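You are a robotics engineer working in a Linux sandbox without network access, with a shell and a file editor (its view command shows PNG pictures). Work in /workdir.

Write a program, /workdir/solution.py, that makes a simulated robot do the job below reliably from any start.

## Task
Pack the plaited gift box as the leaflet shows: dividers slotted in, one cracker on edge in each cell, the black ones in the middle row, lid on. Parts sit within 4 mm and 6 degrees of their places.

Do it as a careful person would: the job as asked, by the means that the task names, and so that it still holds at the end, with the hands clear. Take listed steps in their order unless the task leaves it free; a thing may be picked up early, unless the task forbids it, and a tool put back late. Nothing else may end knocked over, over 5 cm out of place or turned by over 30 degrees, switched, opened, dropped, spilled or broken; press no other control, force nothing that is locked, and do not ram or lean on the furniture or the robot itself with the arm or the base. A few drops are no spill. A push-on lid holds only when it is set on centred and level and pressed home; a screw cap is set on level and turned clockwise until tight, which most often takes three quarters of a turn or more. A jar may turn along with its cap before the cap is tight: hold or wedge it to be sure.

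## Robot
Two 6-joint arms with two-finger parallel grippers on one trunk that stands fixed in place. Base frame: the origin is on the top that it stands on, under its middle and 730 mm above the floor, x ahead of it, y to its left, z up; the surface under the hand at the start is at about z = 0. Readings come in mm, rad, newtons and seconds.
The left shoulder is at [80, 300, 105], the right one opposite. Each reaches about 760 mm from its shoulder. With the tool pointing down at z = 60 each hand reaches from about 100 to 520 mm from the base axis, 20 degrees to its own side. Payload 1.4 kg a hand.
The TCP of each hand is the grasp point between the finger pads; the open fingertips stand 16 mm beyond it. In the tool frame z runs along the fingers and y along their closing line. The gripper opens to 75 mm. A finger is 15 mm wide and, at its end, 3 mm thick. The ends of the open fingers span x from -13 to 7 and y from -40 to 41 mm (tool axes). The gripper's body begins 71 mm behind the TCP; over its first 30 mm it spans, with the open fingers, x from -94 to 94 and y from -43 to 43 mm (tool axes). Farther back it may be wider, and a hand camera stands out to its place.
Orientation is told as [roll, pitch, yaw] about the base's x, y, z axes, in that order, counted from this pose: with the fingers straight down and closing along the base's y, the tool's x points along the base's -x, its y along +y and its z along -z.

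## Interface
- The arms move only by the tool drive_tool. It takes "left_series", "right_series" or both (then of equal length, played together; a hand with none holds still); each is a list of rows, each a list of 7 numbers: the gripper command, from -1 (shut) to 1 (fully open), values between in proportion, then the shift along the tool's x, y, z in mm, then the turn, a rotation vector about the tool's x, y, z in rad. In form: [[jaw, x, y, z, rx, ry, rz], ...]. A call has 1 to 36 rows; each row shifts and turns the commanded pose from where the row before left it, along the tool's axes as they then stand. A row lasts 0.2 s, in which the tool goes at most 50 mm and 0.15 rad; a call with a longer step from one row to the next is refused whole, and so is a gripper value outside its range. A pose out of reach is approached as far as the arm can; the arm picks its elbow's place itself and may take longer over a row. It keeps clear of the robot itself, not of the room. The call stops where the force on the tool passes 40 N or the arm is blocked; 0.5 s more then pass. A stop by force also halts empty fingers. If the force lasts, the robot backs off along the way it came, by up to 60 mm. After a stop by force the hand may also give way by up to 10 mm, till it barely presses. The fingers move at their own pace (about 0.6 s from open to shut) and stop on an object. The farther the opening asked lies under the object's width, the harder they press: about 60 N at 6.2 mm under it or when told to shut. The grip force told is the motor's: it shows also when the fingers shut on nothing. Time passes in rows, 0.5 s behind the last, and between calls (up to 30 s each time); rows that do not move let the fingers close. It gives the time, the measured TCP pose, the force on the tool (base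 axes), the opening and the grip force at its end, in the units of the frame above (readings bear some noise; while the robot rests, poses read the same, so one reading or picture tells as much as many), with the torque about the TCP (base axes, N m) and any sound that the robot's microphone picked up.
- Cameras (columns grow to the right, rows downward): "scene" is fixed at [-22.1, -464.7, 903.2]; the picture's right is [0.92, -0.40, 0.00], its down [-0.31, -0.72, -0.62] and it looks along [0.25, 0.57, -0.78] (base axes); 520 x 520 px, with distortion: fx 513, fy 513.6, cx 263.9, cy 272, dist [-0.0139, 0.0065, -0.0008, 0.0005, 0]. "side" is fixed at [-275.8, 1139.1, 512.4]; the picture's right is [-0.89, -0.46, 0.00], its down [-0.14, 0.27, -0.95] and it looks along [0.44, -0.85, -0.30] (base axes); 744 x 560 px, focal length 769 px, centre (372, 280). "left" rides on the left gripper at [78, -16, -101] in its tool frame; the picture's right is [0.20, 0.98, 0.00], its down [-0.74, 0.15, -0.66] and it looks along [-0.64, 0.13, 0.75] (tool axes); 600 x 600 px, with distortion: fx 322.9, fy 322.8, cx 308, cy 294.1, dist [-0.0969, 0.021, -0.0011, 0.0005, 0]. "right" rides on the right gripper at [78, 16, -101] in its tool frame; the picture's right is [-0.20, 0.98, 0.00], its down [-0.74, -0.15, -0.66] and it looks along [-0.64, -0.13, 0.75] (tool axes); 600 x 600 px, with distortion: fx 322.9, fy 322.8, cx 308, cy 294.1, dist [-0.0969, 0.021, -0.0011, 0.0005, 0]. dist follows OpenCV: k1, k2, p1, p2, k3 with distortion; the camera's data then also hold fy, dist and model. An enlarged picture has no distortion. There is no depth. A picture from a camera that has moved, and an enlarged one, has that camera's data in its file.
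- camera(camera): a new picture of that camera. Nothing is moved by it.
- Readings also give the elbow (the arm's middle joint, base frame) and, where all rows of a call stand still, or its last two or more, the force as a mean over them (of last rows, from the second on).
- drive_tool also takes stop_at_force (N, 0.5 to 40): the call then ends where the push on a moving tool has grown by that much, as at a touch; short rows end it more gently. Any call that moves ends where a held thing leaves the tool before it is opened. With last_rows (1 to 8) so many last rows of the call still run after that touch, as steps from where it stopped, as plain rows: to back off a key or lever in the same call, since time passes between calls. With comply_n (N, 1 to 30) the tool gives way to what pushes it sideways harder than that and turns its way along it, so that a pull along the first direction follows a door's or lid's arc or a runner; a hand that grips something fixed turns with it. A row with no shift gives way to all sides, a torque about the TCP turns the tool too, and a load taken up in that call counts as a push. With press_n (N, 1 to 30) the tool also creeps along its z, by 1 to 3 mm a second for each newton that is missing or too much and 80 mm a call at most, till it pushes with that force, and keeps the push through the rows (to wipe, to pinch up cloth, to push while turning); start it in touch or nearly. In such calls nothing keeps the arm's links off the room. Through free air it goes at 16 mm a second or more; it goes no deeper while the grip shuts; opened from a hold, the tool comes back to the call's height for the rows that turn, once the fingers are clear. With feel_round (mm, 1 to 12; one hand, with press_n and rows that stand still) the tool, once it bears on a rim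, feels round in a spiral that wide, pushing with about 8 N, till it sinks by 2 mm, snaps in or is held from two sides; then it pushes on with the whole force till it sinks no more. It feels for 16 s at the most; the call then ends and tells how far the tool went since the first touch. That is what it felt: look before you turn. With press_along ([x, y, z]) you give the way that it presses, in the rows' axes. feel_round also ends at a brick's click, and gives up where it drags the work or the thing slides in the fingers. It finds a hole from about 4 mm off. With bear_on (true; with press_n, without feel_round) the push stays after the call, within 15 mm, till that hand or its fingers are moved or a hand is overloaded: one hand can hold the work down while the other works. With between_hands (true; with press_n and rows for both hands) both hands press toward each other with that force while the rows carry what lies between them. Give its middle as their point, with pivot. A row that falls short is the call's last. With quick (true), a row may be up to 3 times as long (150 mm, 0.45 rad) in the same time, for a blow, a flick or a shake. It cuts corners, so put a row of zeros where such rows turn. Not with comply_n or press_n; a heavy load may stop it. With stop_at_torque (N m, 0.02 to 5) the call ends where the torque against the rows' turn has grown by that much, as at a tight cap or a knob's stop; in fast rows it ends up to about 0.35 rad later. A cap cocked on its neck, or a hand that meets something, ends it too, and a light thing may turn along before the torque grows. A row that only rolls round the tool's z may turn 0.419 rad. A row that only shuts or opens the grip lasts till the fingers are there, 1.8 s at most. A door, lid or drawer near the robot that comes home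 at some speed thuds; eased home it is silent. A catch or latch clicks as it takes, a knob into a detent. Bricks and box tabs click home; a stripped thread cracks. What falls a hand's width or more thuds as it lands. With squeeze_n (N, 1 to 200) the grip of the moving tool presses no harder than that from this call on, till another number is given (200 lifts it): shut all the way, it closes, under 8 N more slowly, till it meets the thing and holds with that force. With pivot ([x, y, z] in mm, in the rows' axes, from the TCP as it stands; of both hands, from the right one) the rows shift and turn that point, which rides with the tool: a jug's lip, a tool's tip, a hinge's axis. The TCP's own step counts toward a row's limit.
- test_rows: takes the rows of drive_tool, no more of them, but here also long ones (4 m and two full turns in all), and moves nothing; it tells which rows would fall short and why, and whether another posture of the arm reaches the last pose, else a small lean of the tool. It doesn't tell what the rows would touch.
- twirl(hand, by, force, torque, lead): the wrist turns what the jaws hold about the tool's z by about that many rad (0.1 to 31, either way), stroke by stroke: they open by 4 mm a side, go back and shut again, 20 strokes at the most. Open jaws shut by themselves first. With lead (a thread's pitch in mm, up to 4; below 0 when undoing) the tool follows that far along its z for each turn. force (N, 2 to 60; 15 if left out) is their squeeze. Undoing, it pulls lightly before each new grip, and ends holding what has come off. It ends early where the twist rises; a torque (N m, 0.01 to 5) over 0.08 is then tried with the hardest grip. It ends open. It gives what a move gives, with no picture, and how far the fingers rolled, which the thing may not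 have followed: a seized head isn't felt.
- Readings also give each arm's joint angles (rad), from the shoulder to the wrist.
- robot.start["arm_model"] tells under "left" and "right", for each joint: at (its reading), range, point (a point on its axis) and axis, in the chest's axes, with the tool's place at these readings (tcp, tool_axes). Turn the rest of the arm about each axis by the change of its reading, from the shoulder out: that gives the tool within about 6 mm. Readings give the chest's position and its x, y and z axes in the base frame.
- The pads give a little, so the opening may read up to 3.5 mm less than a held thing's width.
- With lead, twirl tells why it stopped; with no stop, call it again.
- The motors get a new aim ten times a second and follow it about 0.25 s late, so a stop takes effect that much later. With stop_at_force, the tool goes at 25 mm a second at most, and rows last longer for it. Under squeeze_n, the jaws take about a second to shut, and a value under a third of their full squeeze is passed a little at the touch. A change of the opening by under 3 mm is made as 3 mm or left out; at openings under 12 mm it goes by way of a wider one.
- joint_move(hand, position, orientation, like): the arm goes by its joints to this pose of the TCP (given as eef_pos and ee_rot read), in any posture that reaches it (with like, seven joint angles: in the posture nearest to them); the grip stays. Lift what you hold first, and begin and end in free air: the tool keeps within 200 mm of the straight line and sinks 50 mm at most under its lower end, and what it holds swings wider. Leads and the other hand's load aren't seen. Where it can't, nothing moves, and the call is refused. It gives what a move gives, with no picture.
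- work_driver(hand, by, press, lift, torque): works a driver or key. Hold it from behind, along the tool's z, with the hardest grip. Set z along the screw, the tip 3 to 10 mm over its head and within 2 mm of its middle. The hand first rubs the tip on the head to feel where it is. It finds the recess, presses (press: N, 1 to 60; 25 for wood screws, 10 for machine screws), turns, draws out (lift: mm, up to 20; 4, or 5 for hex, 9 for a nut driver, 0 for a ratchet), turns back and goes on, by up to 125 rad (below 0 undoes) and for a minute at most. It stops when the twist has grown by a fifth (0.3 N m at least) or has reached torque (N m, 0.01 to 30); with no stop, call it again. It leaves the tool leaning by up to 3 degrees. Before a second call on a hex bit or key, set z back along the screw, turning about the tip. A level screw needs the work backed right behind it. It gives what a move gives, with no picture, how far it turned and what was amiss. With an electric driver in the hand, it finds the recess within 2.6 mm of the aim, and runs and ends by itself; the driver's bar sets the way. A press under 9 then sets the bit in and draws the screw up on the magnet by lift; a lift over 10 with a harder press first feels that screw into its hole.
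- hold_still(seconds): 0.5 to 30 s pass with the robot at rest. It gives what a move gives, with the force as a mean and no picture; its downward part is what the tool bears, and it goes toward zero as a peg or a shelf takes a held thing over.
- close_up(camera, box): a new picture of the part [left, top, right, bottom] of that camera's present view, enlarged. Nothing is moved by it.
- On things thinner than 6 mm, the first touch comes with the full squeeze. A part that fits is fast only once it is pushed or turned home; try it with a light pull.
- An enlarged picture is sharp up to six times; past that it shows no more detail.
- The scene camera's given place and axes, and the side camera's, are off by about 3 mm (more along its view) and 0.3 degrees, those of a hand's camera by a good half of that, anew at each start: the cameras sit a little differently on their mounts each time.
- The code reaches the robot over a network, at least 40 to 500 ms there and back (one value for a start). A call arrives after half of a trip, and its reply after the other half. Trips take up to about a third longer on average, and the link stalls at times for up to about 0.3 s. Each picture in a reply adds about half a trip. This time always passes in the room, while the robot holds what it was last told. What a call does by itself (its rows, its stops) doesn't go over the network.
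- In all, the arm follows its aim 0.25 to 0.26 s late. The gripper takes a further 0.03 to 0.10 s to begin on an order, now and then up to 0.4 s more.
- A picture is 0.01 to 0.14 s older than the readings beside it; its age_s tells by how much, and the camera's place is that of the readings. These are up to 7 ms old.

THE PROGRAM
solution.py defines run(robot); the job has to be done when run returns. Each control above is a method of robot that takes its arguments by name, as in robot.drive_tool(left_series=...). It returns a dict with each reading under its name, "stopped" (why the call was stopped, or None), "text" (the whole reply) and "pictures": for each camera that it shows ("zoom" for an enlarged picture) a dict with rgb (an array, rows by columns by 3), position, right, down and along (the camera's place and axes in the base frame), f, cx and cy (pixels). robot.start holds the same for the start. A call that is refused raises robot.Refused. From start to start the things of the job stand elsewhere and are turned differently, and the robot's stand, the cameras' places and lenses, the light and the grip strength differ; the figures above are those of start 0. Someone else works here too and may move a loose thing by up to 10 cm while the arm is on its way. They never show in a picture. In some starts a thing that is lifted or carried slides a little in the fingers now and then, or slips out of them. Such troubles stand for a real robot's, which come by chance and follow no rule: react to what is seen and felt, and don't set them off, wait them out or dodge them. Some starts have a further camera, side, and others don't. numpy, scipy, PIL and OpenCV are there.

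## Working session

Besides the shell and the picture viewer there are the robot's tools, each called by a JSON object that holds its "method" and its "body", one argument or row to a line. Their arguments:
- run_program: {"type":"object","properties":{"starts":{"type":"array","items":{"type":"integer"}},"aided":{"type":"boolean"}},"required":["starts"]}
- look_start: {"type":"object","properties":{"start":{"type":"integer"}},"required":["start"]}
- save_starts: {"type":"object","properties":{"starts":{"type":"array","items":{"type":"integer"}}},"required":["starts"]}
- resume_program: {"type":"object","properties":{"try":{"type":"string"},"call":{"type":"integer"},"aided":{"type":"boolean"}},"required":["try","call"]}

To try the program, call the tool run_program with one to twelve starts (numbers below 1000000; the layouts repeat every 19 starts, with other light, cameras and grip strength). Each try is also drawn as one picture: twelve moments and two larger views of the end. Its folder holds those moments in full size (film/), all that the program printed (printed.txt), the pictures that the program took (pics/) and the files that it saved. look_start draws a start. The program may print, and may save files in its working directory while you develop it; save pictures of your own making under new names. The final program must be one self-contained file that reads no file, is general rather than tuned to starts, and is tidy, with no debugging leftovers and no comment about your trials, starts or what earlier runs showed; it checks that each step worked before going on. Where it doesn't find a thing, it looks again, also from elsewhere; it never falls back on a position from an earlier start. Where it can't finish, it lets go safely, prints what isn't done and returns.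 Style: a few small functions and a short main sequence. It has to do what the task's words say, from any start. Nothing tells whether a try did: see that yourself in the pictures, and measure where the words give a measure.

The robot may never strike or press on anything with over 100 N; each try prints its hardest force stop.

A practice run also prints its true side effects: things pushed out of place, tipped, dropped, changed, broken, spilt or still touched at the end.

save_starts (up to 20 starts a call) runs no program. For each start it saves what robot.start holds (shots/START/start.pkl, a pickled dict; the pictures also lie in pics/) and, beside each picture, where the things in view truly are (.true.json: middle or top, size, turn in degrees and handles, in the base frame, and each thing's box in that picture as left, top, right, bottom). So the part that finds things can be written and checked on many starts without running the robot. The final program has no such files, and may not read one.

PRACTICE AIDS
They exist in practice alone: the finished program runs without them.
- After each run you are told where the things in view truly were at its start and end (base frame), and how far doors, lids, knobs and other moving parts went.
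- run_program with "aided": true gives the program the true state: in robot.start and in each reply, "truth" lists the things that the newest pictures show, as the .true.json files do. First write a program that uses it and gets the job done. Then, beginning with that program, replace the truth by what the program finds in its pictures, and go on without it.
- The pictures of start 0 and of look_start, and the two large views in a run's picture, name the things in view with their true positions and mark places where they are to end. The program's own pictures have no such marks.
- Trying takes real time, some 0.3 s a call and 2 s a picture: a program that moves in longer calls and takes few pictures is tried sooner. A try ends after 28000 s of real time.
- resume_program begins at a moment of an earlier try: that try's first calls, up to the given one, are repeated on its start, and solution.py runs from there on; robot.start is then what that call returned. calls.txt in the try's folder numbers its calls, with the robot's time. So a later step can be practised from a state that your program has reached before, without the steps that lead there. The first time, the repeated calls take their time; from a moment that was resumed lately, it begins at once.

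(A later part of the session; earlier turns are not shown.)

```bash
cd /workdir; cat dev/p4_arm.py dev/p5_plan.py
```

```text
# ---------------------------------------------------------------- arms

JOINT_RANGE = np.array([(-2.5, -1.53, 0.3, -1.53, 0.04, -2.05), (2.5, 2.05, 3.05, 1.53, 3.10, 2.05)])
UPPER_ARM, FOREARM, ELBOW_BEND, WRIST, TOOL_REACH = 264.0, 252.3, 1.811, 74.0, np.array([-44, 0, -166.3])
FINGER_CUTS = [cuboid((-7.6, 4.9), (0.4, 3.2), [16]), cuboid((-31.3, 4.9), (1.7, 8), [-10.7]),
               cuboid((-52.9, 5.4), (2.8, 17.6), [-35]), cuboid((-90, 10), (0, 28), [-62])]
PALM, CAMERA = cuboid((-100, 16), (-62, 62), (-130, -60)), cuboid((16, 100), (-40, 40), (-130, -78))
HAND_POINTS = np.vstack([cuboid((-95, -44, 12), (-45, 0, 45), (-65, -110)), cuboid((45, 90), (-16, 16), [-105]), [(0, 0, 0)]])
FINGERTIPS = cuboid((-8, 5), (-20, 20), [16])
POSTS = np.vstack([cuboid([60], (-300, 300), (20, 60, 100)), cuboid([-10], [0], range(0, 300, 40))])
TRAVEL_HEIGHT = 95
FOLDED, STRETCHED = (-0.4, 2.0, 0.4, np.pi / 2, 0), (0.7, 1.0, 0.3, np.pi / 2, 0)


def fingers(opening):
    """Both fingers in three lengths each, from the tips back."""
    return [(np.vstack(cuts) + (0, opening / 2, 0)) * (1, side, 1) for cuts in zip(FINGER_CUTS, FINGER_CUTS[1:]) for side in (-1, 1)]


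@functools.lru_cache
def hand(*openings):
    """The room that a hand takes up while its fingers go through these openings."""
    return Shape(painted('grey', [*np.concatenate([fingers(opening) for opening in openings], axis=1), PALM, CAMERA]))


class Arm:
    """One arm. Its poses are true ones: the readings plus the error that its camera last measured."""

    def __init__(self, robot, side):
        self.robot, self.side, self.base = robot, side, np.array([60, 300 if side == 'left' else -300, 105.0])
        self.read(robot.start)
        self.mount = self.given_mount = inv(self.reading) @ camera_pose(robot.start['pictures'][side])
        self.error, self.jaw, self.parked, self.mount_errors = np.eye(4), 1.0, False, []
        self.partner = self.part = self.hold = None

    def read(self, reply):
        turn = Rotation.from_euler('xyz', reply[self.side + '_ee_rot']).as_rotvec()
        self.reading = frame(reply[self.side + '_eef_pos'], turn) @ DOWN
        self.opening, self.squeeze = reply[self.side + '_opening'], reply[self.side + '_grasp_force']
        note(self, reply=reply)

    def corrected(self, pose, error):
        return frame(pose[:3, 3]) @ error @ frame(-pose[:3, 3]) @ pose

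    def pose(self):
        return self.corrected(self.reading, self.error)

    def to_reading(self, pose):
        return self.corrected(pose, frame(-self.error[:3, 3], -turn_of(self.error)))

    def correct(self, motion):
        """Takes note that the hand truly is at motion @ pose."""
        true, read = motion @ self.pose(), self.reading
        self.error = frame(true[:3, 3] - read[:3, 3], turn_of(true @ inv(read)))

    def grips(self):
        """Whether something is between the fingers; a slack grip is read a second time."""
        if self.opening > 0.8 and self.squeeze < 0.8:
            self.read(self.robot.hold_still(seconds=1.5))
            note('SLACK', self.opening, self.squeeze)
        return self.opening > 0.8 and self.squeeze > 0.8

    def links(self, q):
        """Poses of the shoulder, elbow, wrist and tool at these joint angles."""
        shoulder = upright(self.base, q[0]) @ frame((20, 0, 0), (0, q[1], 0))
        elbow = shoulder @ frame((0, 0, UPPER_ARM), (0, q[2] - ELBOW_BEND, 0))
        wrist = elbow @ frame((FOREARM, 0, 0), (0, q[3] + ELBOW_BEND - np.pi, 0))
        roll = wrist @ frame((0, 0, -WRIST), (q[4] - np.pi / 2, 0, 0)) @ upright((0, 0, 0), q[5])
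        return shoulder, elbow, wrist, roll @ frame(TOOL_REACH) @ DOWN

    def joints(self, reading):
        """Joint angles for a reading; the farther it lies beyond the arm's reach, the farther the elbow is outside its range."""
        centre = mapped(reading, TOOL_REACH) - self.base
        swivel = np.arctan2(centre[1], centre[0])
        axes = upright((0, 0, 0), -swivel) @ reading @ DOWN
        pitch = np.arctan2(axes[0, 2], axes[2, 2])
        out, up = norm(centre[:2]) - 20 + WRIST * np.sin(pitch), centre[2] + WRIST * np.cos(pitch)
        span = np.hypot(out, up)
        a, b = (np.arccos(np.clip((p * p + span * span - r * r) / (2 * p * span), -1, 1))
                for p, r in ((UPPER_ARM, FOREARM), (FOREARM, UPPER_ARM)))
        shoulder, elbow = np.arctan2(out, up) - a, a + b + ELBOW_BEND - np.pi / 2 - max(span - UPPER_ARM - FOREARM, 0) / 100
        return np.array([swivel, shoulder, elbow, pitch + np.pi - shoulder - elbow,
                         np.arccos(np.clip(axes[1, 2], -1, 1)), np.arctan2(axes[1, 0], axes[1, 1])])

    def margin(self, pose):
        """How far the joints stay from their ends at this pose, and the hand from the robot's own parts."""
        reading = self.to_reading(pose)
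        q = self.joints(reading)
        upper_arm = np.linspace(*(link[:3, 3] for link in self.links(q)[:2]), 8)
        distance = norm(mapped(reading, HAND_POINTS)[:, None] - np.vstack([POSTS, upper_arm]), axis=2).min()
        return min((q - JOINT_RANGE[0]).min(), (JOINT_RANGE[1] - q).min(), (distance - 65) / 150)

    def skeleton(self, pose):
        """Points along the arm and round the hand at this pose."""
        reading = self.to_reading(pose)
        spots = [link[:3, 3] for link in self.links(self.joints(reading))[:3]] + [mapped(reading, TOOL_REACH)]
        return np.vstack([*np.linspace(spots[:-1], spots[1:], 8), mapped(reading, HAND_POINTS)])

    def lowest(self, pose):
        """How far the fingertips and what they hold are over the table with the hand at this pose."""
        load = FINGERTIPS if self.hold is None else np.vstack([FINGERTIPS, mapped(self.hold, self.part.shape.corners)])
        return mapped(pose, load)[:, 2].min()

    def aloft(self, pose):
        """The pose with its load at travel height, leant outward as far as the wrist needs for that."""
        x, y = pose[:2, 3] - self.base[:2]
        poses = [self.corrected(pose, frame(turn=np.array([y, -x, 0]) * lean / np.hypot(x, y))) for lean in np.arange(0, 0.8, 0.05)]
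        poses = [above(leant, max(0, TRAVEL_HEIGHT - self.lowest(leant))) for leant in poses]
        return max(poses, key=lambda high: min(self.margin(high), 0.06))

    def tips(self, pose, colour='grey'):
        return Thing('fingers', Shape(painted(colour, fingers(self.opening)[:4])), pose)

    def hand_solids(self):
        return [mapped(self.pose(), solid + grown) for solid in (*fingers(self.opening), PALM) for grown in ((1, -1.5, 1), (1, 1.5, 1))]

    def arm_solids(self):
        spots = [self.base - (0, 0, 70)] + [link[:3, 3] for link in self.links(self.joints(self.reading))]
        spots[-1] = mapped(self.reading, (-44, 0, -90))
        cube = slab(36, 36, (-36, 36))
        return [np.vstack([a + cube, b + cube]) for a, b in zip(spots, spots[1:])] + self.hand_solids()

    def drive(self, rows, **options):
        """Plays rows of shifts and turns, as far as they go, and notices if either hand loses its part."""
        rows = [[self.jaw, *map(float, row)] for row in rows]
        for first in range(0, len(rows), 36):
            reply = self.robot.drive_tool(**{self.side + '_series': rows[first:first + 36]}, **options)
            for arm in (self, self.partner):
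                arm.read(reply)
                if arm.hold is not None and not arm.grips():
                    arm.hold = None
                    raise Slipped(arm.pose()[:3, 3])
            if reply['stopped']:
                break

    def follow(self, readings, stride):
        rows, last = [], self.reading
        for reading in readings:
            change, last = inv(last) @ reading, reading
            shift, turn = change[:3, 3], turn_of(change)
            count = int(max(norm(shift) / stride, norm(turn) / 0.13)) + 1
            rows += [np.r_[shift @ frame(turn=turn * i / count)[:3, :3], turn] / count for i in range(count)]
        self.drive(rows)

    def line(self, pose, stride=12):
        self.follow([self.to_reading(pose)], stride)

    def shift(self, way, stride=4):
        """Moves the hand's aim by this much, wherever the hand has got to."""
        self.line(frame(way) @ self.pose(), stride)

    def touch_down(self):
        """Creeps straight down till the hand bears lightly on something."""
        self.drive(np.zeros((12, 6)), press_n=2, press_along=list(-self.pose()[2, :3]))

    def arc(self, *postures):
        """Readings along the way through these postures, with all joints turning evenly unless the load hangs low."""
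        for start, end in zip(postures, postures[1:]):
            for share in np.linspace(0, 1, int(abs(end - start).max() / 0.09) + 2)[1:]:
                reading = self.links(start + (end - start) * share)[-1]
                pose = self.corrected(reading, self.error)
                yield self.to_reading(self.aloft(pose)) if self.lowest(pose) < TRAVEL_HEIGHT - 8 else reading

    def folded(self, swivel):
        """The folded posture at this swivel, but on the arm's own side while the other arm is at work."""
        return np.r_[swivel if self.partner.parked or swivel * self.base[1] > 0 else 0, FOLDED]

    def swing(self, end, fold):
        """Goes up and, clear of all things, to a posture: folded on the way if asked to, or else if it is held up.

        Tells whether it has got there.
        """
        self.parked = False
        for fold in (fold, True):
            high = self.to_reading(self.aloft(self.pose()))
            start = self.joints(high)
            self.follow([high, *self.arc(start, *[self.folded(start[0]), self.folded(end[0])] * fold, end)], 40)
            if norm((self.reading - self.links(end)[-1])[:3, 3]) < 50:
                return True
            self.shift((0, 0, 40), stride=12)
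        return False

    def travel(self, pose):
        """Goes to a place over this pose; tells whether the hand has got there."""
        return self.swing(self.joints(self.to_reading(self.aloft(pose))), self.parked)

    def park(self):
        """Turns the arm outward and stretches it there, out of the way and out of view."""
        self.parked = self.parked or self.swing(np.r_[2.4 * np.sign(self.base[1]), STRETCHED], True)

    def set_jaws(self, width):
        self.jaw = float(np.clip(width / 37.5 - 1, -1, 1))
        self.drive(np.zeros((1, 6)))

    def let_go(self, width):
        self.hold = None
        self.set_jaws(width)

    def ease_to(self, width):
        """Shuts to this width, ending in the fingers' shortest and gentlest strokes: asked for a little less, they go just 3 mm."""
        strokes = int(np.clip((self.opening - width) // 3 - 1, 1, 3))
        self.set_jaws(width + 3 * strokes)
        for _ in range(strokes):
            self.set_jaws(self.opening - 2.4)

    def pinch(self, width):
        """Shuts lightly on a brittle thing: again and again, each time 1 mm farther, till the fingers bear on it."""
        wide = self.opening
        for aim in np.arange(min(width + 4.1, 68.1), width - 6, -1):
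            self.ease_to(aim)
            if self.squeeze > (3.3 if self.opening < width + 0.5 else 7):
                return
            self.set_jaws(wide)

    def look(self, points=None):
        """A view from the hand camera, enlarged round the given points. Both hands are masked, but for the other's holding tips."""
        box = (0, 0, 600, 600)
        if points is not None:
            lens = self.robot.start['pictures'][self.side]
            seen = mapped(inv(self.pose() @ self.mount), points)
            pixels = (seen[:, :2] / np.maximum(seen[:, 2:], 1) * lens['f'] + (lens['cx'], lens['cy'])).clip(0, 600)
            half = np.clip(np.ptp(pixels, axis=0).max() / 2 + 20, 100, 300)
            middle = ((pixels.min(0) + pixels.max(0)) / 2).clip(half, 600 - half)
            box = (*(middle - half), *(middle + half))
        view = View(self.robot.close_up(camera=self.side, box=[int(edge) for edge in box])['pictures']['zoom'])
        self.reading = view.pose @ inv(self.given_mount)
        if self.hold is None:
            self.find_fingers(view)
        view.pose = self.pose() @ self.mount
        view.hide(self.hand_solids() + self.partner.hand_solids()[0 if self.partner.hold is None else 8:])
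        return view

    def find_fingers(self, view):
        """Learns from the empty fingers in the view how the camera truly sits on the hand."""
        view.pose = self.given_mount
        for colour in ('grey', 'dark'):
            motion, score = fit(view, [self.tips(np.eye(4), colour)], [], np.eye(4), np.repeat([2, 0.002], 3), tries=3, blur=2.5)
            self.mount_errors.append((score, *motion[:3, 3]))
        errors = np.array(self.mount_errors)
        self.mount = frame(-np.median(errors[errors[:, 0] >= 0.7 * errors[:, 0].max(), 1:], axis=0)) @ self.given_mount


# ---------------------------------------------------------------- the job

ROUGH, FINE = np.array([8, 8, 8, 0.04, 0.04, 0.04]), np.array([3, 3, 3, 0.015, 0.015, 0.015])
IN_JIG = np.array([1.5, 1.5, 0.2, 0.002, 0.002, 0.01])
IN_HOLDER = np.array([2.5, 0.7, 0.2, 0.01, 0.002, 0.005])
IN_HAND = np.array([2, 0.8, 2, 0.002, 0.02, 0.002])
ASTRAY = np.array([8, 0.3, 6, 0, 0.08, 0])
LENGTHWISE = np.array([15, 1, 2, 0.005, 0.02, 0.005])
IN_PLACE = np.array([2, 2, 2, 0.03, 0.01, 0.02])
ON_TABLE = np.array([5, 5, 0.3, 0.002, 0.002, 0.1])
ANYHOW = np.array([5, 5, 5, 0.1, 0.1, 0.1])
IN_SEAT = {'stand': (1.5, 0.6, 0.3, 0.03, 0, 0.02), 'box': (2.5, 1.5, 0.3, 0.001, 0, 0.02), 'block': (10, 0.4, 0.3, 0.03, 0, 0.005)}
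LEAST_SCORE = {'box': 0.2, 'lid': 0.3, 'block': 0.24, 'stand': 0.2, 'fingers': 0.12}
# Stances of a watching hand: turns round the box, distances, and heights with tilts.
AT_CORNER = ((0.6, 0.45, -0.45, 0.3, -0.3), (220, 240, 260), ((150, 0.6), (160, 0.4), (130, 0.7)))
AT_END = ((0, 0.2, -0.2, 0.4), (200, 225, 250), ((215, 0.3), (195, 0.4), (170, 0.5)))
ARM_ERROR, BERTH, ATTEMPTS = 14, 15, 8


def corners(group):
    return np.vstack([thing.corners() for thing in group])


def sliding(pose, shift, turn):
    """The ways in which a thing at this pose can slide and turn on the table, as rows in its own axes."""
    return np.kron(np.eye(2), pose[:3, :3]) * np.c_[[shift, shift, 0, 0, 0, turn]]


def cloud(things, spot, reach):
    points = np.vstack([mapped(thing.pose, thing.shape.cloud) for thing in things])
    return points[norm(points - spot, axis=1) < reach]


def clearance(shape, pose, points):
    """How far a shape at this pose stays from the points and from the table, which it may just touch."""
    local = np.float32(mapped(inv(pose), points).T)
    return min(mapped(pose, shape.corners)[:, 2].min() + 3,
               *((planes[:, :3] @ local + planes[:, 3:]).max(0).min(initial=99) for planes, _ in shape.parts))


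def backed(grip, distance):
    return frame(grip.back * distance) @ grip.pose


def way_round(arm, part, goal, grasp):
    """The better of a part's two ways round in its place, with the hand at this pose on it, and the joints' room then."""
    heights = (0, HANDLING[part.name].entry + 20)
    return max(((goal @ way, min(arm.margin(above(goal @ way, height) @ grasp) for height in heights)) for way in BOTH_WAYS),
               key=lambda choice: choice[1])


# A way to take a part: its merit, the joints' room at the goal, the part's spin, the grip, and whether the part can be
# packed so or has to change hands first.
Option = collections.namedtuple('Option', 'merit room spin grip packs')


def options(arm, part, goal, obstacles, berth):
    """The ways in which the arm may take a part, keeping its hand this berth from the obstacles if it can.

    A cracker that stands is best not spun, for it would roll in its cell.
    """
    handling, points = HANDLING[part.name], cloud(obstacles, part.middle(), 200)
    for grip in handling.grips:
        room = way_round(arm, part, goal, grip.pose)[1]
        packs = grip.packs and room > -0.1
        for spin in handling.spins:
            clear = np.inf
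            for distance in (-3 if grip.packs else 5, 35):
                if clear > -6:
                    clear = min(clear, clearance(hand(grip.opening, grip.width), part.pose @ spin @ backed(grip, distance), points))
            if clear > -6:
                merit = grip.merit + 3 * packs + 1.5 * min(clear / berth, 1) + 0.7 * min(clear, 0) - (spin[2, 2] < 1) * part.pose[2, 2]
                yield Option(merit, room if packs else 1, spin, grip, packs)


def rate(arm, pose, option, distance):
    """An option's merit with the part at this pose: the more room for the joints and the steeper the way in, the better."""
    pose = pose @ option.spin
    room = min(option.room, *(arm.margin(pose @ backed(option.grip, back)) for back in (0, distance)))
    return option.merit + 10 * min(room, 0.15) + room / 2 - 20 * (room < -0.1) + 3 * pose[2, :3] @ option.grip.back


def plan(arms, part, goal, obstacles, berth, attempt):
    """The best arm and option; with each further attempt more is left to chance."""
    random = np.random.default_rng(attempt)
    merit, arm, option = max(((rate(arm, part.pose, option, 33) - 0.1 * arm.parked + 0.06 * attempt * random.normal(), arm, option)
                              for arm in arms for option in options(arm, part, goal, obstacles, berth)),
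                             key=lambda choice: choice[0], default=(-99, None, None))
    if merit < -8:
        raise Trouble('no hand can get at it')
    return arm, option


def meeting(giver, taker, part, goal):
    """A pose of the giver's hand in the air from which the other hand can take the part."""
    aloft = frame((0, 0, 500))
    ways = sorted(options(taker, Thing(part.name, part.shape, aloft @ giver.hold), goal,
                          [Thing('hand', hand(round(giver.opening)), aloft)], BERTH), key=lambda option: -option.merit)
    ways = [option for option in ways if option.merit > ways[0].merit - 0.6]
    random, choices = np.random.default_rng(0), []
    for pose in scatter((310, 0, 230), (80, 110, 40), 12000):
        wrist = mapped(pose, TOOL_REACH)
        if ways and wrist[2] > 170 and (wrist - pose[:3, 3])[1] * np.sign(giver.base[1]) > 40 and (room := giver.margin(pose)) > 0.12:
            choices += [(rate(taker, pose @ giver.hold, ways[index], 90) + 3 * min(room, 0.3), pose)
                        for index in random.integers(len(ways), size=10)]
    if not choices:
        raise Trouble('it cannot change hands')
    return max(choices, key=lambda choice: choice[0])[1]


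def vacancy(arm, part, box, things):
    """A pose of the hand at which its part rests on a free piece of the table."""
    taken = KDTree(cloud(things, box.middle(), 600)[:, :2])
    spot = max(cuboid(range(170, 451, 20), box.pose[1, 3] + np.arange(-240, 241, 20), [0]),
               key=lambda spot: taken.query(spot[:2])[0] - 2 * max(abs(norm(spot - arm.base) - 325), 125))

    def resting(yaw, tilt):
        pose = upright((0, 0, 0), yaw) @ frame(turn=(0, -tilt, 0)) @ DOWN
        pose = frame(spot - mapped(pose @ arm.hold, part.shape.middle)) @ pose
        return above(pose, -arm.lowest(pose))

    def merit(pose):
        surface = mapped(pose @ arm.hold, part.shape.cloud)
        return 100 * min(arm.margin(pose), 0.1) + min(taken.query(surface[:, :2])[0].min(), 20) / 3 - surface[:, 2].mean() / 4

    return max((resting(yaw, tilt) for yaw in np.arange(12) * np.pi / 6 for tilt in np.arange(-0.3, 0.61, 0.1)), key=merit)


def lookout(arm, box, stances, busy):
    """A pose on the arm's own side of the box for watching it: at the first stance that is in reach and clear of the
    other arm at its busy poses."""
    others = np.vstack([arm.partner.skeleton(pose) for pose in busy])
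    poses = [upright(box.pose[:3, 3], (turn - np.pi / 2) * np.sign(arm.base[1])) @ frame((-distance, 0, height), (0, -tilt, 0)) @ DOWN
             for turn, distance, (height, tilt) in itertools.product(*stances)]
    return max(poses, key=lambda pose: min(arm.margin(pose), 0.08, (norm(arm.skeleton(pose)[:, None] - others, axis=2).min() - 80) / 250))


def viewpoints(arm, spot, distance, limit):
    """Three poses short of this x from which the hand's camera sees a spot, from sides as unlike as the arm can reach."""
    poses = [upright(spot, yaw) @ frame(turn=(roll, pitch, 0)) @ DOWN @ frame((0, 0, -distance))
             for yaw in np.arange(12) * np.pi / 6 for roll in (-0.45, 0, 0.45) for pitch in (-0.6, -0.3, 0, 0.3)]
    rooms = np.array([min(arm.margin(pose), 0.08, (limit - mapped(pose, HAND_POINTS)[:, 0].max()) / 150) for pose in poses])
    poses = [pose for pose, room in zip(poses, rooms) if room >= np.sort(rooms)[-6]]
    eyes = np.array([(pose @ arm.mount)[:3, 3] for pose in poses])
    chosen = [eyes[:, 2].argmax()]
    for _ in range(2):
        chosen.append(norm(eyes[:, None] - eyes[chosen], axis=2).min(1).argmax())
    return [poses[index] for index in chosen]


def descent(part, goal, eye):
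    """The poses through which a part is steered down: till it has entered its place, a cracker to the floor."""
    if part.name == 'lid':
        x, y = np.sign(mapped(inv(goal), eye.pose()[:3, 3])[:2])
        return [goal @ frame((x * out, y * out, height), (-0.075 * y * slant, 0.05 * x * slant, 0)) for height, out, slant in LID_WAY]
    heights = HANDLING[part.name].entry + np.array([28, 21, 15, 10, 6, 2, -2, -6, -10])
    return [above(goal, height) for height in (*heights, *((27, 20, 14, 8, 3, -1) if part.name in CRACKER else ()))]


def whole_view(robot, arms, camera):
    """A fixed camera's view, put together from its four enlarged quarters."""
    rows, columns = (size // 2 for size in robot.start['pictures'][camera]['rgb'].shape[:2])
    quarters = [[robot.close_up(camera=camera, box=[x, y, x + columns, y + rows])['pictures']['zoom']
                 for x in (0, columns)] for y in (0, rows)]
    view = View({**quarters[0][0], 'rgb': np.vstack([np.hstack([part['rgb'] for part in row]) for row in quarters])})
    view.hide([solid for arm in arms for solid in arm.arm_solids()])
    return view


def outlooks(robot, arms):
    """Views of the table, one after the other, from ever other places."""
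    for arm in arms:
        arm.park()
    yield whole_view(robot, arms, 'scene')
    if 'side' in robot.start['pictures']:
        yield whole_view(robot, arms, 'side')
    for arm in arms:
        for turn in (-np.pi / 2, np.pi / 2):
            arm.travel(upright((300, arm.base[1], 210), turn) @ frame(turn=(0, -0.4, 0)) @ DOWN)
            yield arm.look()
        arm.park()
```

```bash
cd /workdir; cat dev/p6_job.py
```

```text
class Finder:
    """Knows where the things are, and keeps that up to date by looking."""

    def __init__(self, robot):
        self.robot, self.arms = robot, [Arm(robot, 'left'), Arm(robot, 'right')]
        self.arms[0].partner, self.arms[1].partner = self.arms[::-1]
        self.things, self.box, self.easel = [], None, None

    def family(self, holder):
        return [holder] + [thing for thing in self.things if thing.holder is holder is not thing]

    def rest(self, group):
        return [thing for thing in self.things if thing not in group]

    def missing(self):
        return [name for name, (count, _) in SOUGHT.items() for _ in range(count - sum(t.name == name for t in self.things))]

    def survey(self):
        """Finds the block, the stands, the box and the lid."""
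        for view in outlooks(self.robot, self.arms):
            centres = [centre for centre in cuboid((210, 410), range(-700, 701, 200), [0])
                       if view.shows(view.pixels(centre + slab(60, 60, [0]))).any()]
            for name in dict.fromkeys(self.missing()):
                view.hide([corners(self.family(thing)) for thing in self.things if thing.holder is thing])
                groups = [[Thing(*part[:2], frame((0, *part[2:]))) for part in parts] for parts in SOUGHT[name][1]]
                for score, group in sorted((place for group in groups for place in scan(view, group, centres)), key=lambda place: -place[0]):
                    if score > 0.32 and name in self.missing() and all(norm((group[0].pose - t.pose)[:2, 3]) > 70 for t in self.things):
                        for thing in group:
                            thing.holder = group[0]
                        self.things += group
            if not self.missing():
                self.box = next(thing for thing in self.things if thing.name == 'box')
                self.box.pose = max((self.box.pose @ way for way in BOTH_WAYS), key=lambda pose: pose[0, 1])
                self.easel = Thing('easel', EASEL, self.box.pose)
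                return
        raise Hopeless('not found: ' + ', '.join(self.missing()))

    def seek(self, holder):
        """Finds a holder that has been moved on the table; tells whether it could."""
        group = self.family(holder)
        for view in outlooks(self.robot, self.arms):
            score, found = max(scan(view, group, holder.pose[:3, 3] + slab(70, 70, [0]), self.rest(group)), key=lambda place: place[0])
            if score > 0.32:
                for thing, there in zip(group, found):
                    thing.pose = there.pose
                return True
        return False

    def register(self, arm, view, group, spread, least=0.15):
        """Learns from where a group shows in the view where the hand truly is; tells whether it shows."""
        motion, score = fit(view, group, self.rest(group), frame(view.pose[:3, 3]), spread, tries=5 if spread is ROUGH else 2)
        if score > least:
            arm.correct(inv(motion))
            view.pose = inv(motion) @ view.pose
        return score > least

    def sight(self, arm, holder, spread=FINE):
        """An enlarged view of a holder and its parts, from which the hand learns where it truly is.

        If the hand may be far off, a whole view comes first, and what is too much for an arm's error is put down to the holder.
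        """
        group, least = self.family(holder), LEAST_SCORE[holder.name]
        if spread is ROUGH:
            if not self.register(arm, arm.look(), group, spread, least):
                raise Lost(holder)
            if holder is not self.box:
                error = arm.error[:3, 3] * (1, 1, 0)
                motion = frame(error * (ARM_ERROR / max(norm(error), ARM_ERROR) - 1))
                arm.correct(motion)
                for thing in group:
                    thing.pose = motion @ thing.pose
        view = arm.look(corners(group))
        if not self.register(arm, view, group, spread, 0.7 * least):
            raise Lost(holder)
        return view

    def match(self, view, part, pivot, spread, tries=1):
        """The pose of a divider or the lid at which its edges fit the view best, and the score of that."""
        motion, score = fit(view, [part], self.rest([part]), pivot, spread, tries)
        return motion @ part.pose, score

    def home(self, arm, part, spread=FINE):
        """A view from which the hand learns where it is to a part: by the part's holder, or by the loose part itself."""
        if part.holder.name in LEAST_SCORE:
            return self.sight(arm, part.holder, spread)
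        view, others = arm.look(), self.rest([part])
        self.register(arm, view, others, spread)
        if part.name in CRACKER:
            pose, score = hunt([evidence(view, part, others)], part.shape, [part.pose], sliding(part.pose, spread[0], 0))
        else:
            pose, score = self.match(view, part, frame(part.middle()), ON_TABLE * spread[0] / 5)
        note('HOME', round(score, 2), perr(pose, part.pose))
        if score < 0.1:
            raise Lost(part)
        part.pose = pose
        return view

    def inspect(self, arm, part, spot, distance):
        """Views of a spot from three sides; where something known stands near a part, they are enlarged round both."""
        arm.partner.park()
        others, views = self.rest([part]), []
        near = [thing for thing in others if thing.holder and len(cloud(self.family(thing.holder)[:1], part.middle(), 70))]
        for pose in viewpoints(arm, spot, distance, self.easel.corners()[:, 0].min()):
            arm.travel(pose)
            arm.set_jaws(75)
            views.append(arm.look())
            self.register(arm, views[-1], others, ROUGH)
            if near:
                views[-1] = arm.look(corners([*near, part]))
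                self.register(arm, views[-1], near, FINE)
        return views

    def seats(self, part):
        """The free places in which a holder would keep the part upright, with their holders."""
        seats = [(holder.pose @ place, holder) for kind, name, place in SEATS if name == part.name
                 for holder in self.things if holder.name == kind]
        return [(seat, holder) for seat, holder in seats
                if all(norm(mapped(seat, part.shape.middle) - thing.middle()) > 12 for thing in self.rest([part]) if thing.name in HANDLING)]

    def identify(self, part, views, spot, reach):
        """Takes a part to be where the views show it best within reach of a spot: in a seat, on the table or anyhow.

        Tells whether they show it at all.
        """
        shape, others, close = part.shape, self.rest([part]), np.max(reach) < 50
        for view in views:
            view.hide([self.easel.corners() - (20, 0, 0)])
        clues = [evidence(view, part, others) for view in views]
        obstacles = cloud(others, spot, np.ptp(shape.corners) / 2 + 35) if close else ()
        seeds = scatter(spot, reach, 5000 if close else 30000) @ frame(-shape.middle)
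        kinds = [(seeds, np.diag(np.repeat([10, 0.33], 3)), obstacles, part, 0)]
        kinds += [([levelled(seed) @ rest for seed in seeds[::3]], sliding(rest, 10, 0.3), obstacles, part, 0.08) for rest in RESTS[part.name]]
        kinds += [([seat], np.diag(IN_SEAT[holder.name]), (), holder, 0.08) for seat, holder in self.seats(part)
                  if (abs(mapped(seat, shape.middle) - spot) < reach + 20).all()]
        finds = [(*hunt(clues, shape, *kind), holder, bonus) for *kind, holder, bonus in kinds]
        part.pose, score, part.holder, bonus = max(finds, key=lambda find: find[1] + find[3])
        if part.name in CRACKER:
            part.pose = part.pose @ frame(turn=(0, np.arctan2(part.pose[2, 0], part.pose[2, 2]), 0))
        note(found(part, finds, clues, self))
        return score + bonus > 0.15

    def sharpen(self, part, views):
        """Fits a loose divider's or lid's edges to the views, either way up but in doubt the right way; tells whether they show."""
        middle, finds = frame(part.shape.middle), []
        spread = ON_TABLE if abs(part.pose[2, :3]).max() > 0.9999 else ANYHOW
        for part.pose in (part.pose, part.pose @ middle @ frame(turn=(np.pi, 0, 0)) @ inv(middle)):
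            scores = []
            for view, share in zip(views * 2, np.geomspace(1.5, 0.3, 6)):
                part.pose, score = self.match(view, part, frame(part.middle()), spread * share)
                scores.append(score)
            finds.append((part.pose, sum(scores[3:])))
        part.pose, score = max(finds, key=lambda find: find[1] + 0.08 * find[0][2, 2])
        note('SHARP', [round(float(find[1]), 2) for find in finds], part.middle(), part.pose[2, :3], compare(part, self.box))
        return score > (1.0 if part.name == 'long' else 0.5)

    def examine(self, arm, part):
        """Looks closely at a part, and learns how it lies and in what; tells whether it is there."""
        views = self.inspect(arm, part, part.middle(), 130)
        return self.identify(part, views, part.middle(), 30) and (part.holder is not part or part.name in CRACKER or self.sharpen(part, views))

    def handier(self, spot):
        return min(self.arms, key=lambda arm: abs(norm(spot - arm.base) - 340) + 40 * arm.parked)

    def searches(self, part, spot):
        """Views, with the middle and the reach of what to search in them: round a spot, then all over the table."""
        views = self.inspect(self.handier(spot), part, spot, 200)
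        for reach in (220,) if part.name in CRACKER else (100, 220):
            yield views, spot, np.array([reach, reach, 40])
        for view in outlooks(self.robot, self.arms):
            yield [view], TABLE_MIDDLE, TABLE_REACH

    def locate(self, part, spot):
        """Finds a part that has got away near this spot, passing over what only looks like it."""
        part.pose, part.holder = NOWHERE, part
        for views, middle, reach in self.searches(part, np.r_[spot[:2], 30]):
            for _ in range(3):
                seen, guess = self.identify(part, views, middle, reach), part.corners()
                if seen and self.examine(self.handier(part.middle()), part):
                    return
                part.pose, part.holder = NOWHERE, part
                if not seen:
                    break
                for view in views:
                    view.hide([guess])
        raise Hopeless('it is not to be found')


class Packer(Finder):
    """Moves the parts."""

    def __init__(self, robot):
        super().__init__(robot)
        self.packed, self.packs, self.was_loose = [], False, False

    def carrier(self):
        return next((arm for arm in self.arms if arm.hold is not None), None)

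    def hover(self, part, goal, attempt):
        """Brings the best free hand near a part, and chooses its grip anew if it then turns out to lack the reach."""
        giver, arms = self.carrier(), [arm for arm in self.arms if arm.hold is None]
        obstacles = self.rest([part]) + [Thing('hand', hand(round(giver.opening)), giver.pose()) if giver else self.easel]
        for _ in range(2):
            arm, option = plan(arms, part, goal, obstacles, BERTH if giver else 4, attempt)
            arms, part.pose = [arm], part.pose @ option.spin
            note('==', part.name, arm.side, option.packs, option.grip.pose[:3, 2], option.grip.opening, part.pose[:3, 3], part.pose[:3, :3] @ option.grip.back)
            if not giver:
                arm.partner.park()
            if not arm.travel(part.pose @ backed(option.grip, 90 if giver else 34)):
                raise Trouble('the hand does not get near')
            arm.set_jaws(option.grip.opening)
            self.home(arm, part, ROUGH)
            if giver or min(arm.margin(part.pose @ backed(option.grip, back)) for back in (0, 34)) > 0.03:
                break
        return arm, option

    def approach(self, arm, part, grip):
        """Homes in on a part till it lies between the open fingers."""
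        on_table = arm.lowest(part.pose @ grip.pose) < 2
        for distance in (70, 50, 34, 27, 21, 13, 6, 0)[0 if self.carrier() else 2:7 if on_table else 8]:
            aim = part.pose @ backed(grip, distance)
            arm.line(aim)
            view = self.home(arm, part)
            if distance < 21 and norm((arm.pose() - aim)[:3, 3]) > 8:
                raise Trouble('the hand is held up')
            if distance == 21 and part.name in DIVIDERS and part.holder is not part:
                pose, score = self.match(view, part, part.pose, IN_HOLDER)
                part.pose = pose if score > 0.35 else part.pose
        for _ in range(3):
            aside = (inv(arm.pose()) @ part.pose @ backed(grip, distance))[1, 3]
            if abs(aside) < 0.9:
                break
            arm.shift(arm.pose()[:3, 1] * aside)
            self.home(arm, part)
        if on_table:
            arm.touch_down()
            arm.correct(frame((0, 0, -arm.lowest(arm.pose()))))

    def grasp(self, arm, part, grip):
        """Shuts the fingers on a part, lightly if it is brittle or taken by its edges."""
        off = (inv(arm.pose()) @ part.pose @ grip.pose)[:3, 3]
        note('GRIP', perr(arm.pose(), part.pose @ grip.pose), 'mount', (arm.given_mount - arm.mount)[:3, 3], len(arm.mount_errors))
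        if abs(off[1]) > 2.5 or norm(off) > 7.5:
            raise Trouble('the hand does not get there')
        if part.name in CRACKER:
            arm.pinch(grip.width)
        elif grip.width > 40:
            arm.ease_to(grip.width - 2)
            for _ in range(14):
                if arm.squeeze < 3:
                    arm.set_jaws(arm.opening - 2.4)
        else:
            arm.set_jaws(0)
        if not arm.grips():
            raise Trouble('the fingers shut on nothing')
        if arm.opening > grip.width + 1.8:
            raise Trouble('the fingers shut on something else')
        off = inv(arm.pose()) @ part.pose @ grip.pose
        arm.part, arm.hold = part, frame(off[:3, 3] * (1, 0, 1), turn_of(off) * (0, 1, 0)) @ inv(grip.pose)

    def pick(self, part, goal, attempt):
        """Takes a part from where it lies, or from the other hand."""
        giver, (arm, option) = self.carrier(), self.hover(part, goal, attempt)
        try:
            self.approach(arm, part, option.grip)
            self.grasp(arm, part, option.grip)
        except Trouble:
            arm.set_jaws(option.grip.opening)
            arm.shift(part.pose[:3, :3] @ option.grip.back * 40, stride=8)
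            raise
        part.holder, self.packs, self.was_loose = None, option.packs, part.holder.name not in SOUGHT
        if giver:
            giver.let_go(giver.opening + 14)
            giver.shift(giver.pose()[:3, 2] * -70, stride=10)
            giver.park()
        else:
            arm.shift((0, 0, 35), stride=8)
        if option.grip.width > 40 and arm.opening < option.grip.width - 7:
            raise Trouble('it has turned in the fingers')

    def fetch(self, part, goal, attempt):
        """Gets a part into a hand that can pack it, by way of the other hand if need be."""
        if not self.carrier():
            self.pick(part, goal, attempt)
        for _ in range(2):
            if self.packs:
                break
            giver = self.carrier()
            giver.travel(meeting(giver, giver.partner, part, goal))
            part.pose, part.holder = giver.pose() @ giver.hold, giver.tips(giver.pose())
            self.pick(part, goal, attempt)
        if not self.packs:
            raise Trouble('no hand can bring it to its place')

    def post(self, eye, stance):
        """Brings a free hand to a pose from which it watches the box."""
        eye.travel(stance)
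        eye.set_jaws(75)
        self.sight(eye, self.box, ROUGH)

    def side_view(self, eye, part):
        view = eye.look(corners([self.box, part]))
        view.hide(eye.partner.hand_solids())
        view.pose = inv(fit(view, [self.box], self.rest([self.box]), self.box.pose, IN_JIG)[0]) @ view.pose
        return view

    def gauge(self, arm, part):
        """Holds a part across the box, where the other hand's camera sees its face and so how it lies between the fingers."""
        eye, grasp = arm.partner, inv(arm.hold)
        pose = arm.aloft(way_round(arm, part, self.box.pose @ ACROSS, grasp)[0] @ grasp)
        stance = lookout(eye, self.box, AT_END, [pose])
        if eye.margin(stance) > 0 and arm.travel(pose):
            self.post(eye, stance)
            self.watch(arm, arm, part, ROUGH)
            view = self.side_view(eye, part)
            note(gauged(view, part, self))
            part.pose = hunt([evidence(view, part, self.rest([part]))], part.shape, [part.pose], np.diag(ASTRAY))[0]
            if part.name in DIVIDERS:
                part.pose = self.match(view, part, part.pose @ frame(part.shape.middle), LENGTHWISE, tries=8)[0]
            note('GAUGE', compare(part, self.box))
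            arm.hold = inv(arm.pose()) @ part.pose
            eye.park()

    def watch(self, eye, arm, part, spread=FINE):
        """Looks at the box and at the part in the hand."""
        part.pose = arm.pose() @ arm.hold
        if eye is arm:
            view = self.sight(arm, self.box, spread)
        else:
            view = self.side_view(eye, part)
            arm.correct(fit(view, [part], self.rest([part]), arm.pose(), spread, tries=5 if spread is ROUGH else 2)[0])
        part.pose = arm.pose() @ arm.hold
        note('OPEN', compare(part, self.box))
        if part.name in DIVIDERS:
            pose, score = self.match(view, part, part.pose @ frame(inv(arm.hold)[:3, 3]), IN_HAND)
            if score > 0.25:
                if gap(pose, part.pose, part.shape.corners) > 4:
                    arm.hold = inv(arm.pose()) @ pose
                part.pose = pose

    def lower(self, eye, arm, part, goal, offset):
        """Lowers the part step by step, keeping it lined up; tells whether it has got home."""
        entry = HANDLING[part.name].entry
        for aim in descent(part, goal, eye):
            height = aim[2, 3] - goal[2, 3]
            aim = aim @ frame((*offset, 0)) if height > entry - 15 else aim
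            if part.name in CRACKER:
                aim = above(aim, max(0, RIM - 1 - mapped(aim @ inv(arm.hold), FINGERTIPS)[:, 2].min()))
            arm.line(aim @ inv(part.pose) @ arm.pose(), stride=5)
            self.watch(eye, arm, part)
            note('ERR', round(height), perr(part.pose, aim), compare(part, self.box))
            if 3 < height < entry and part.pose[2, 3] - aim[2, 3] > (3 if height > entry - 5 else 5):
                return False
        if part.name in CRACKER:
            return norm((part.pose - goal)[:2, 3]) < 1.3
        for height in np.linspace(height, -2, round(height / 8) + 2)[1:]:
            arm.shift((0, 0, min(0, height + goal[2, 3] - part.pose[2, 3])))
            self.watch(eye, arm, part)
            note('ERR', round(height), perr(part.pose, goal), compare(part, self.box))
            if part.pose[2, 3] - goal[2, 3] > max(height, 0) + 6:
                return False
        return True

    def place(self, arm, part, goal):
        """Carries a part over its place, lines it up, lowers it home, lets go and looks how it sits."""
        handling, eye, goal = HANDLING[part.name], arm, way_round(arm, part, goal, inv(arm.hold))[0]
        if part.name == 'lid':
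            eye = arm.partner
            self.post(eye, lookout(eye, self.box, AT_CORNER, [above(goal, height) @ inv(arm.hold) for height in (0, 60)]))
        elif self.was_loose:
            self.gauge(arm, part)
        arm.travel(goal @ inv(arm.hold))
        self.watch(eye, arm, part, ROUGH)
        for offset in OFFSETS:
            if self.lower(eye, arm, part, goal, offset):
                break
            note('AGAIN')
            arm.shift((0, 0, goal[2, 3] + handling.entry + 30 - part.pose[2, 3]), stride=6)
            self.watch(eye, arm, part)
        else:
            raise Trouble('it does not go in')
        arm.let_go(handling.release)
        arm.shift((0, 0, 30), stride=6)
        self.check(eye, part, goal)

    def check(self, eye, part, goal):
        """Learns how a part sits that has been let go in its place: by its edges if they tell, else from three sides."""
        part.pose, part.holder = goal, self.box
        if part.name not in CRACKER:
            pose, score = self.match(self.sight(eye, self.box), part, goal, IN_PLACE)
            note('AFTER', round(score, 2), perr(pose, goal), compare(Thing(part.name, part.shape, pose), self.box))
            if score > 0.15 and norm((pose - goal)[:3, 3]) < 3.2:
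                return
        if not self.examine(eye, part):
            raise Lost(part)

    def sits(self, part, goal, slack=1.0):
        off = (mapped(inv(goal), part.middle()) - part.shape.middle) / (2.9, 3.8, 3.5)
        return part.holder is not None and norm(off) < slack and abs(part.pose[:3, 1] @ goal[:3, 1]) > np.cos(0.17)

    def set_down(self, arm):
        """Lays what a hand holds on a free piece of the table."""
        part, others = arm.part, self.rest([arm.part])
        pose = vacancy(arm, part, self.box, [*others, self.easel])
        arm.partner.park()
        arm.travel(pose)
        part.pose = arm.pose() @ arm.hold
        self.register(arm, arm.look(), others, ROUGH)
        arm.line(above(pose, 15))
        arm.touch_down()
        part.pose, part.holder = arm.pose() @ arm.hold, part
        arm.let_go(arm.opening + 14)
        arm.shift((0, 0, 40), stride=8)

    def recover(self, part, trouble):
        """Learns anew where things are after something has gone wrong."""
        lost = trouble.args[0] if isinstance(trouble, Lost) else None
        if lost and lost.name in SOUGHT and lost.pose[2, 2] > 0.9999 and lost.pose[2, 3] < 3 and self.seek(lost):
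            return
        if self.carrier():
            self.set_down(self.carrier())
        elif part.holder and part.holder.name in ('stand', 'block'):
            self.seek(part.holder)
        self.locate(part, trouble.args[0] if isinstance(trouble, Slipped) else part.middle())

    def pack(self, name, place):
        """Brings the nearest part of this name to its place, trying anew while it does not sit there."""
        part, trouble = min((thing for thing in self.things if thing.name == name and thing not in self.packed),
                            key=lambda thing: norm(thing.pose[:2, 3] - (self.box.pose @ place)[:2, 3])), None
        for attempt in range(ATTEMPTS):
            try:
                if trouble:
                    self.recover(part, trouble)
                trouble, goal = None, self.box.pose @ place
                if name in CRACKER or not self.sits(part, goal):
                    self.fetch(part, goal, attempt)
                    self.place(self.carrier(), part, goal)
                if self.sits(part, goal, 1.35 if name in CRACKER and not attempt else 1):
                    part.holder = self.box
                    return self.packed.append(part)
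                note(tell(name, 'off', perr(part.pose, goal)[:3], part.holder.name))
            except Trouble as error:
                note(f'TROUBLE {name} {error}')
                print(f'Trouble with the {name} part: {error}.')
                trouble = error
        raise Hopeless(str(trouble or 'it does not sit in its place'))

    def finish(self):
        """Lays down what is still held and takes both arms out of the way."""
        with contextlib.suppress(Slipped):
            if self.carrier():
                self.set_down(self.carrier())
        for arm in self.arms:
            arm.park()


def run(robot):
    note((robot := Spy(robot)) and '')
    packer = Packer(robot)
    try:
        packer.survey()
        note([(t.name, t.pose[:2, 3], round(np.degrees(yaw_of(t.pose)))) for t in packer.things])
        for name, place in STEPS:
            packer.pack(name, place)
    except (Hopeless, robot.Refused) as reason:
        print(f'Stopped: {reason}. Not packed:', ', '.join(name for name, _ in STEPS[len(packer.packed):]))
    packer.finish()
    scene_shot(robot, 'end', packer.box.pose[:3, 3] + (0, 0, 40))
```

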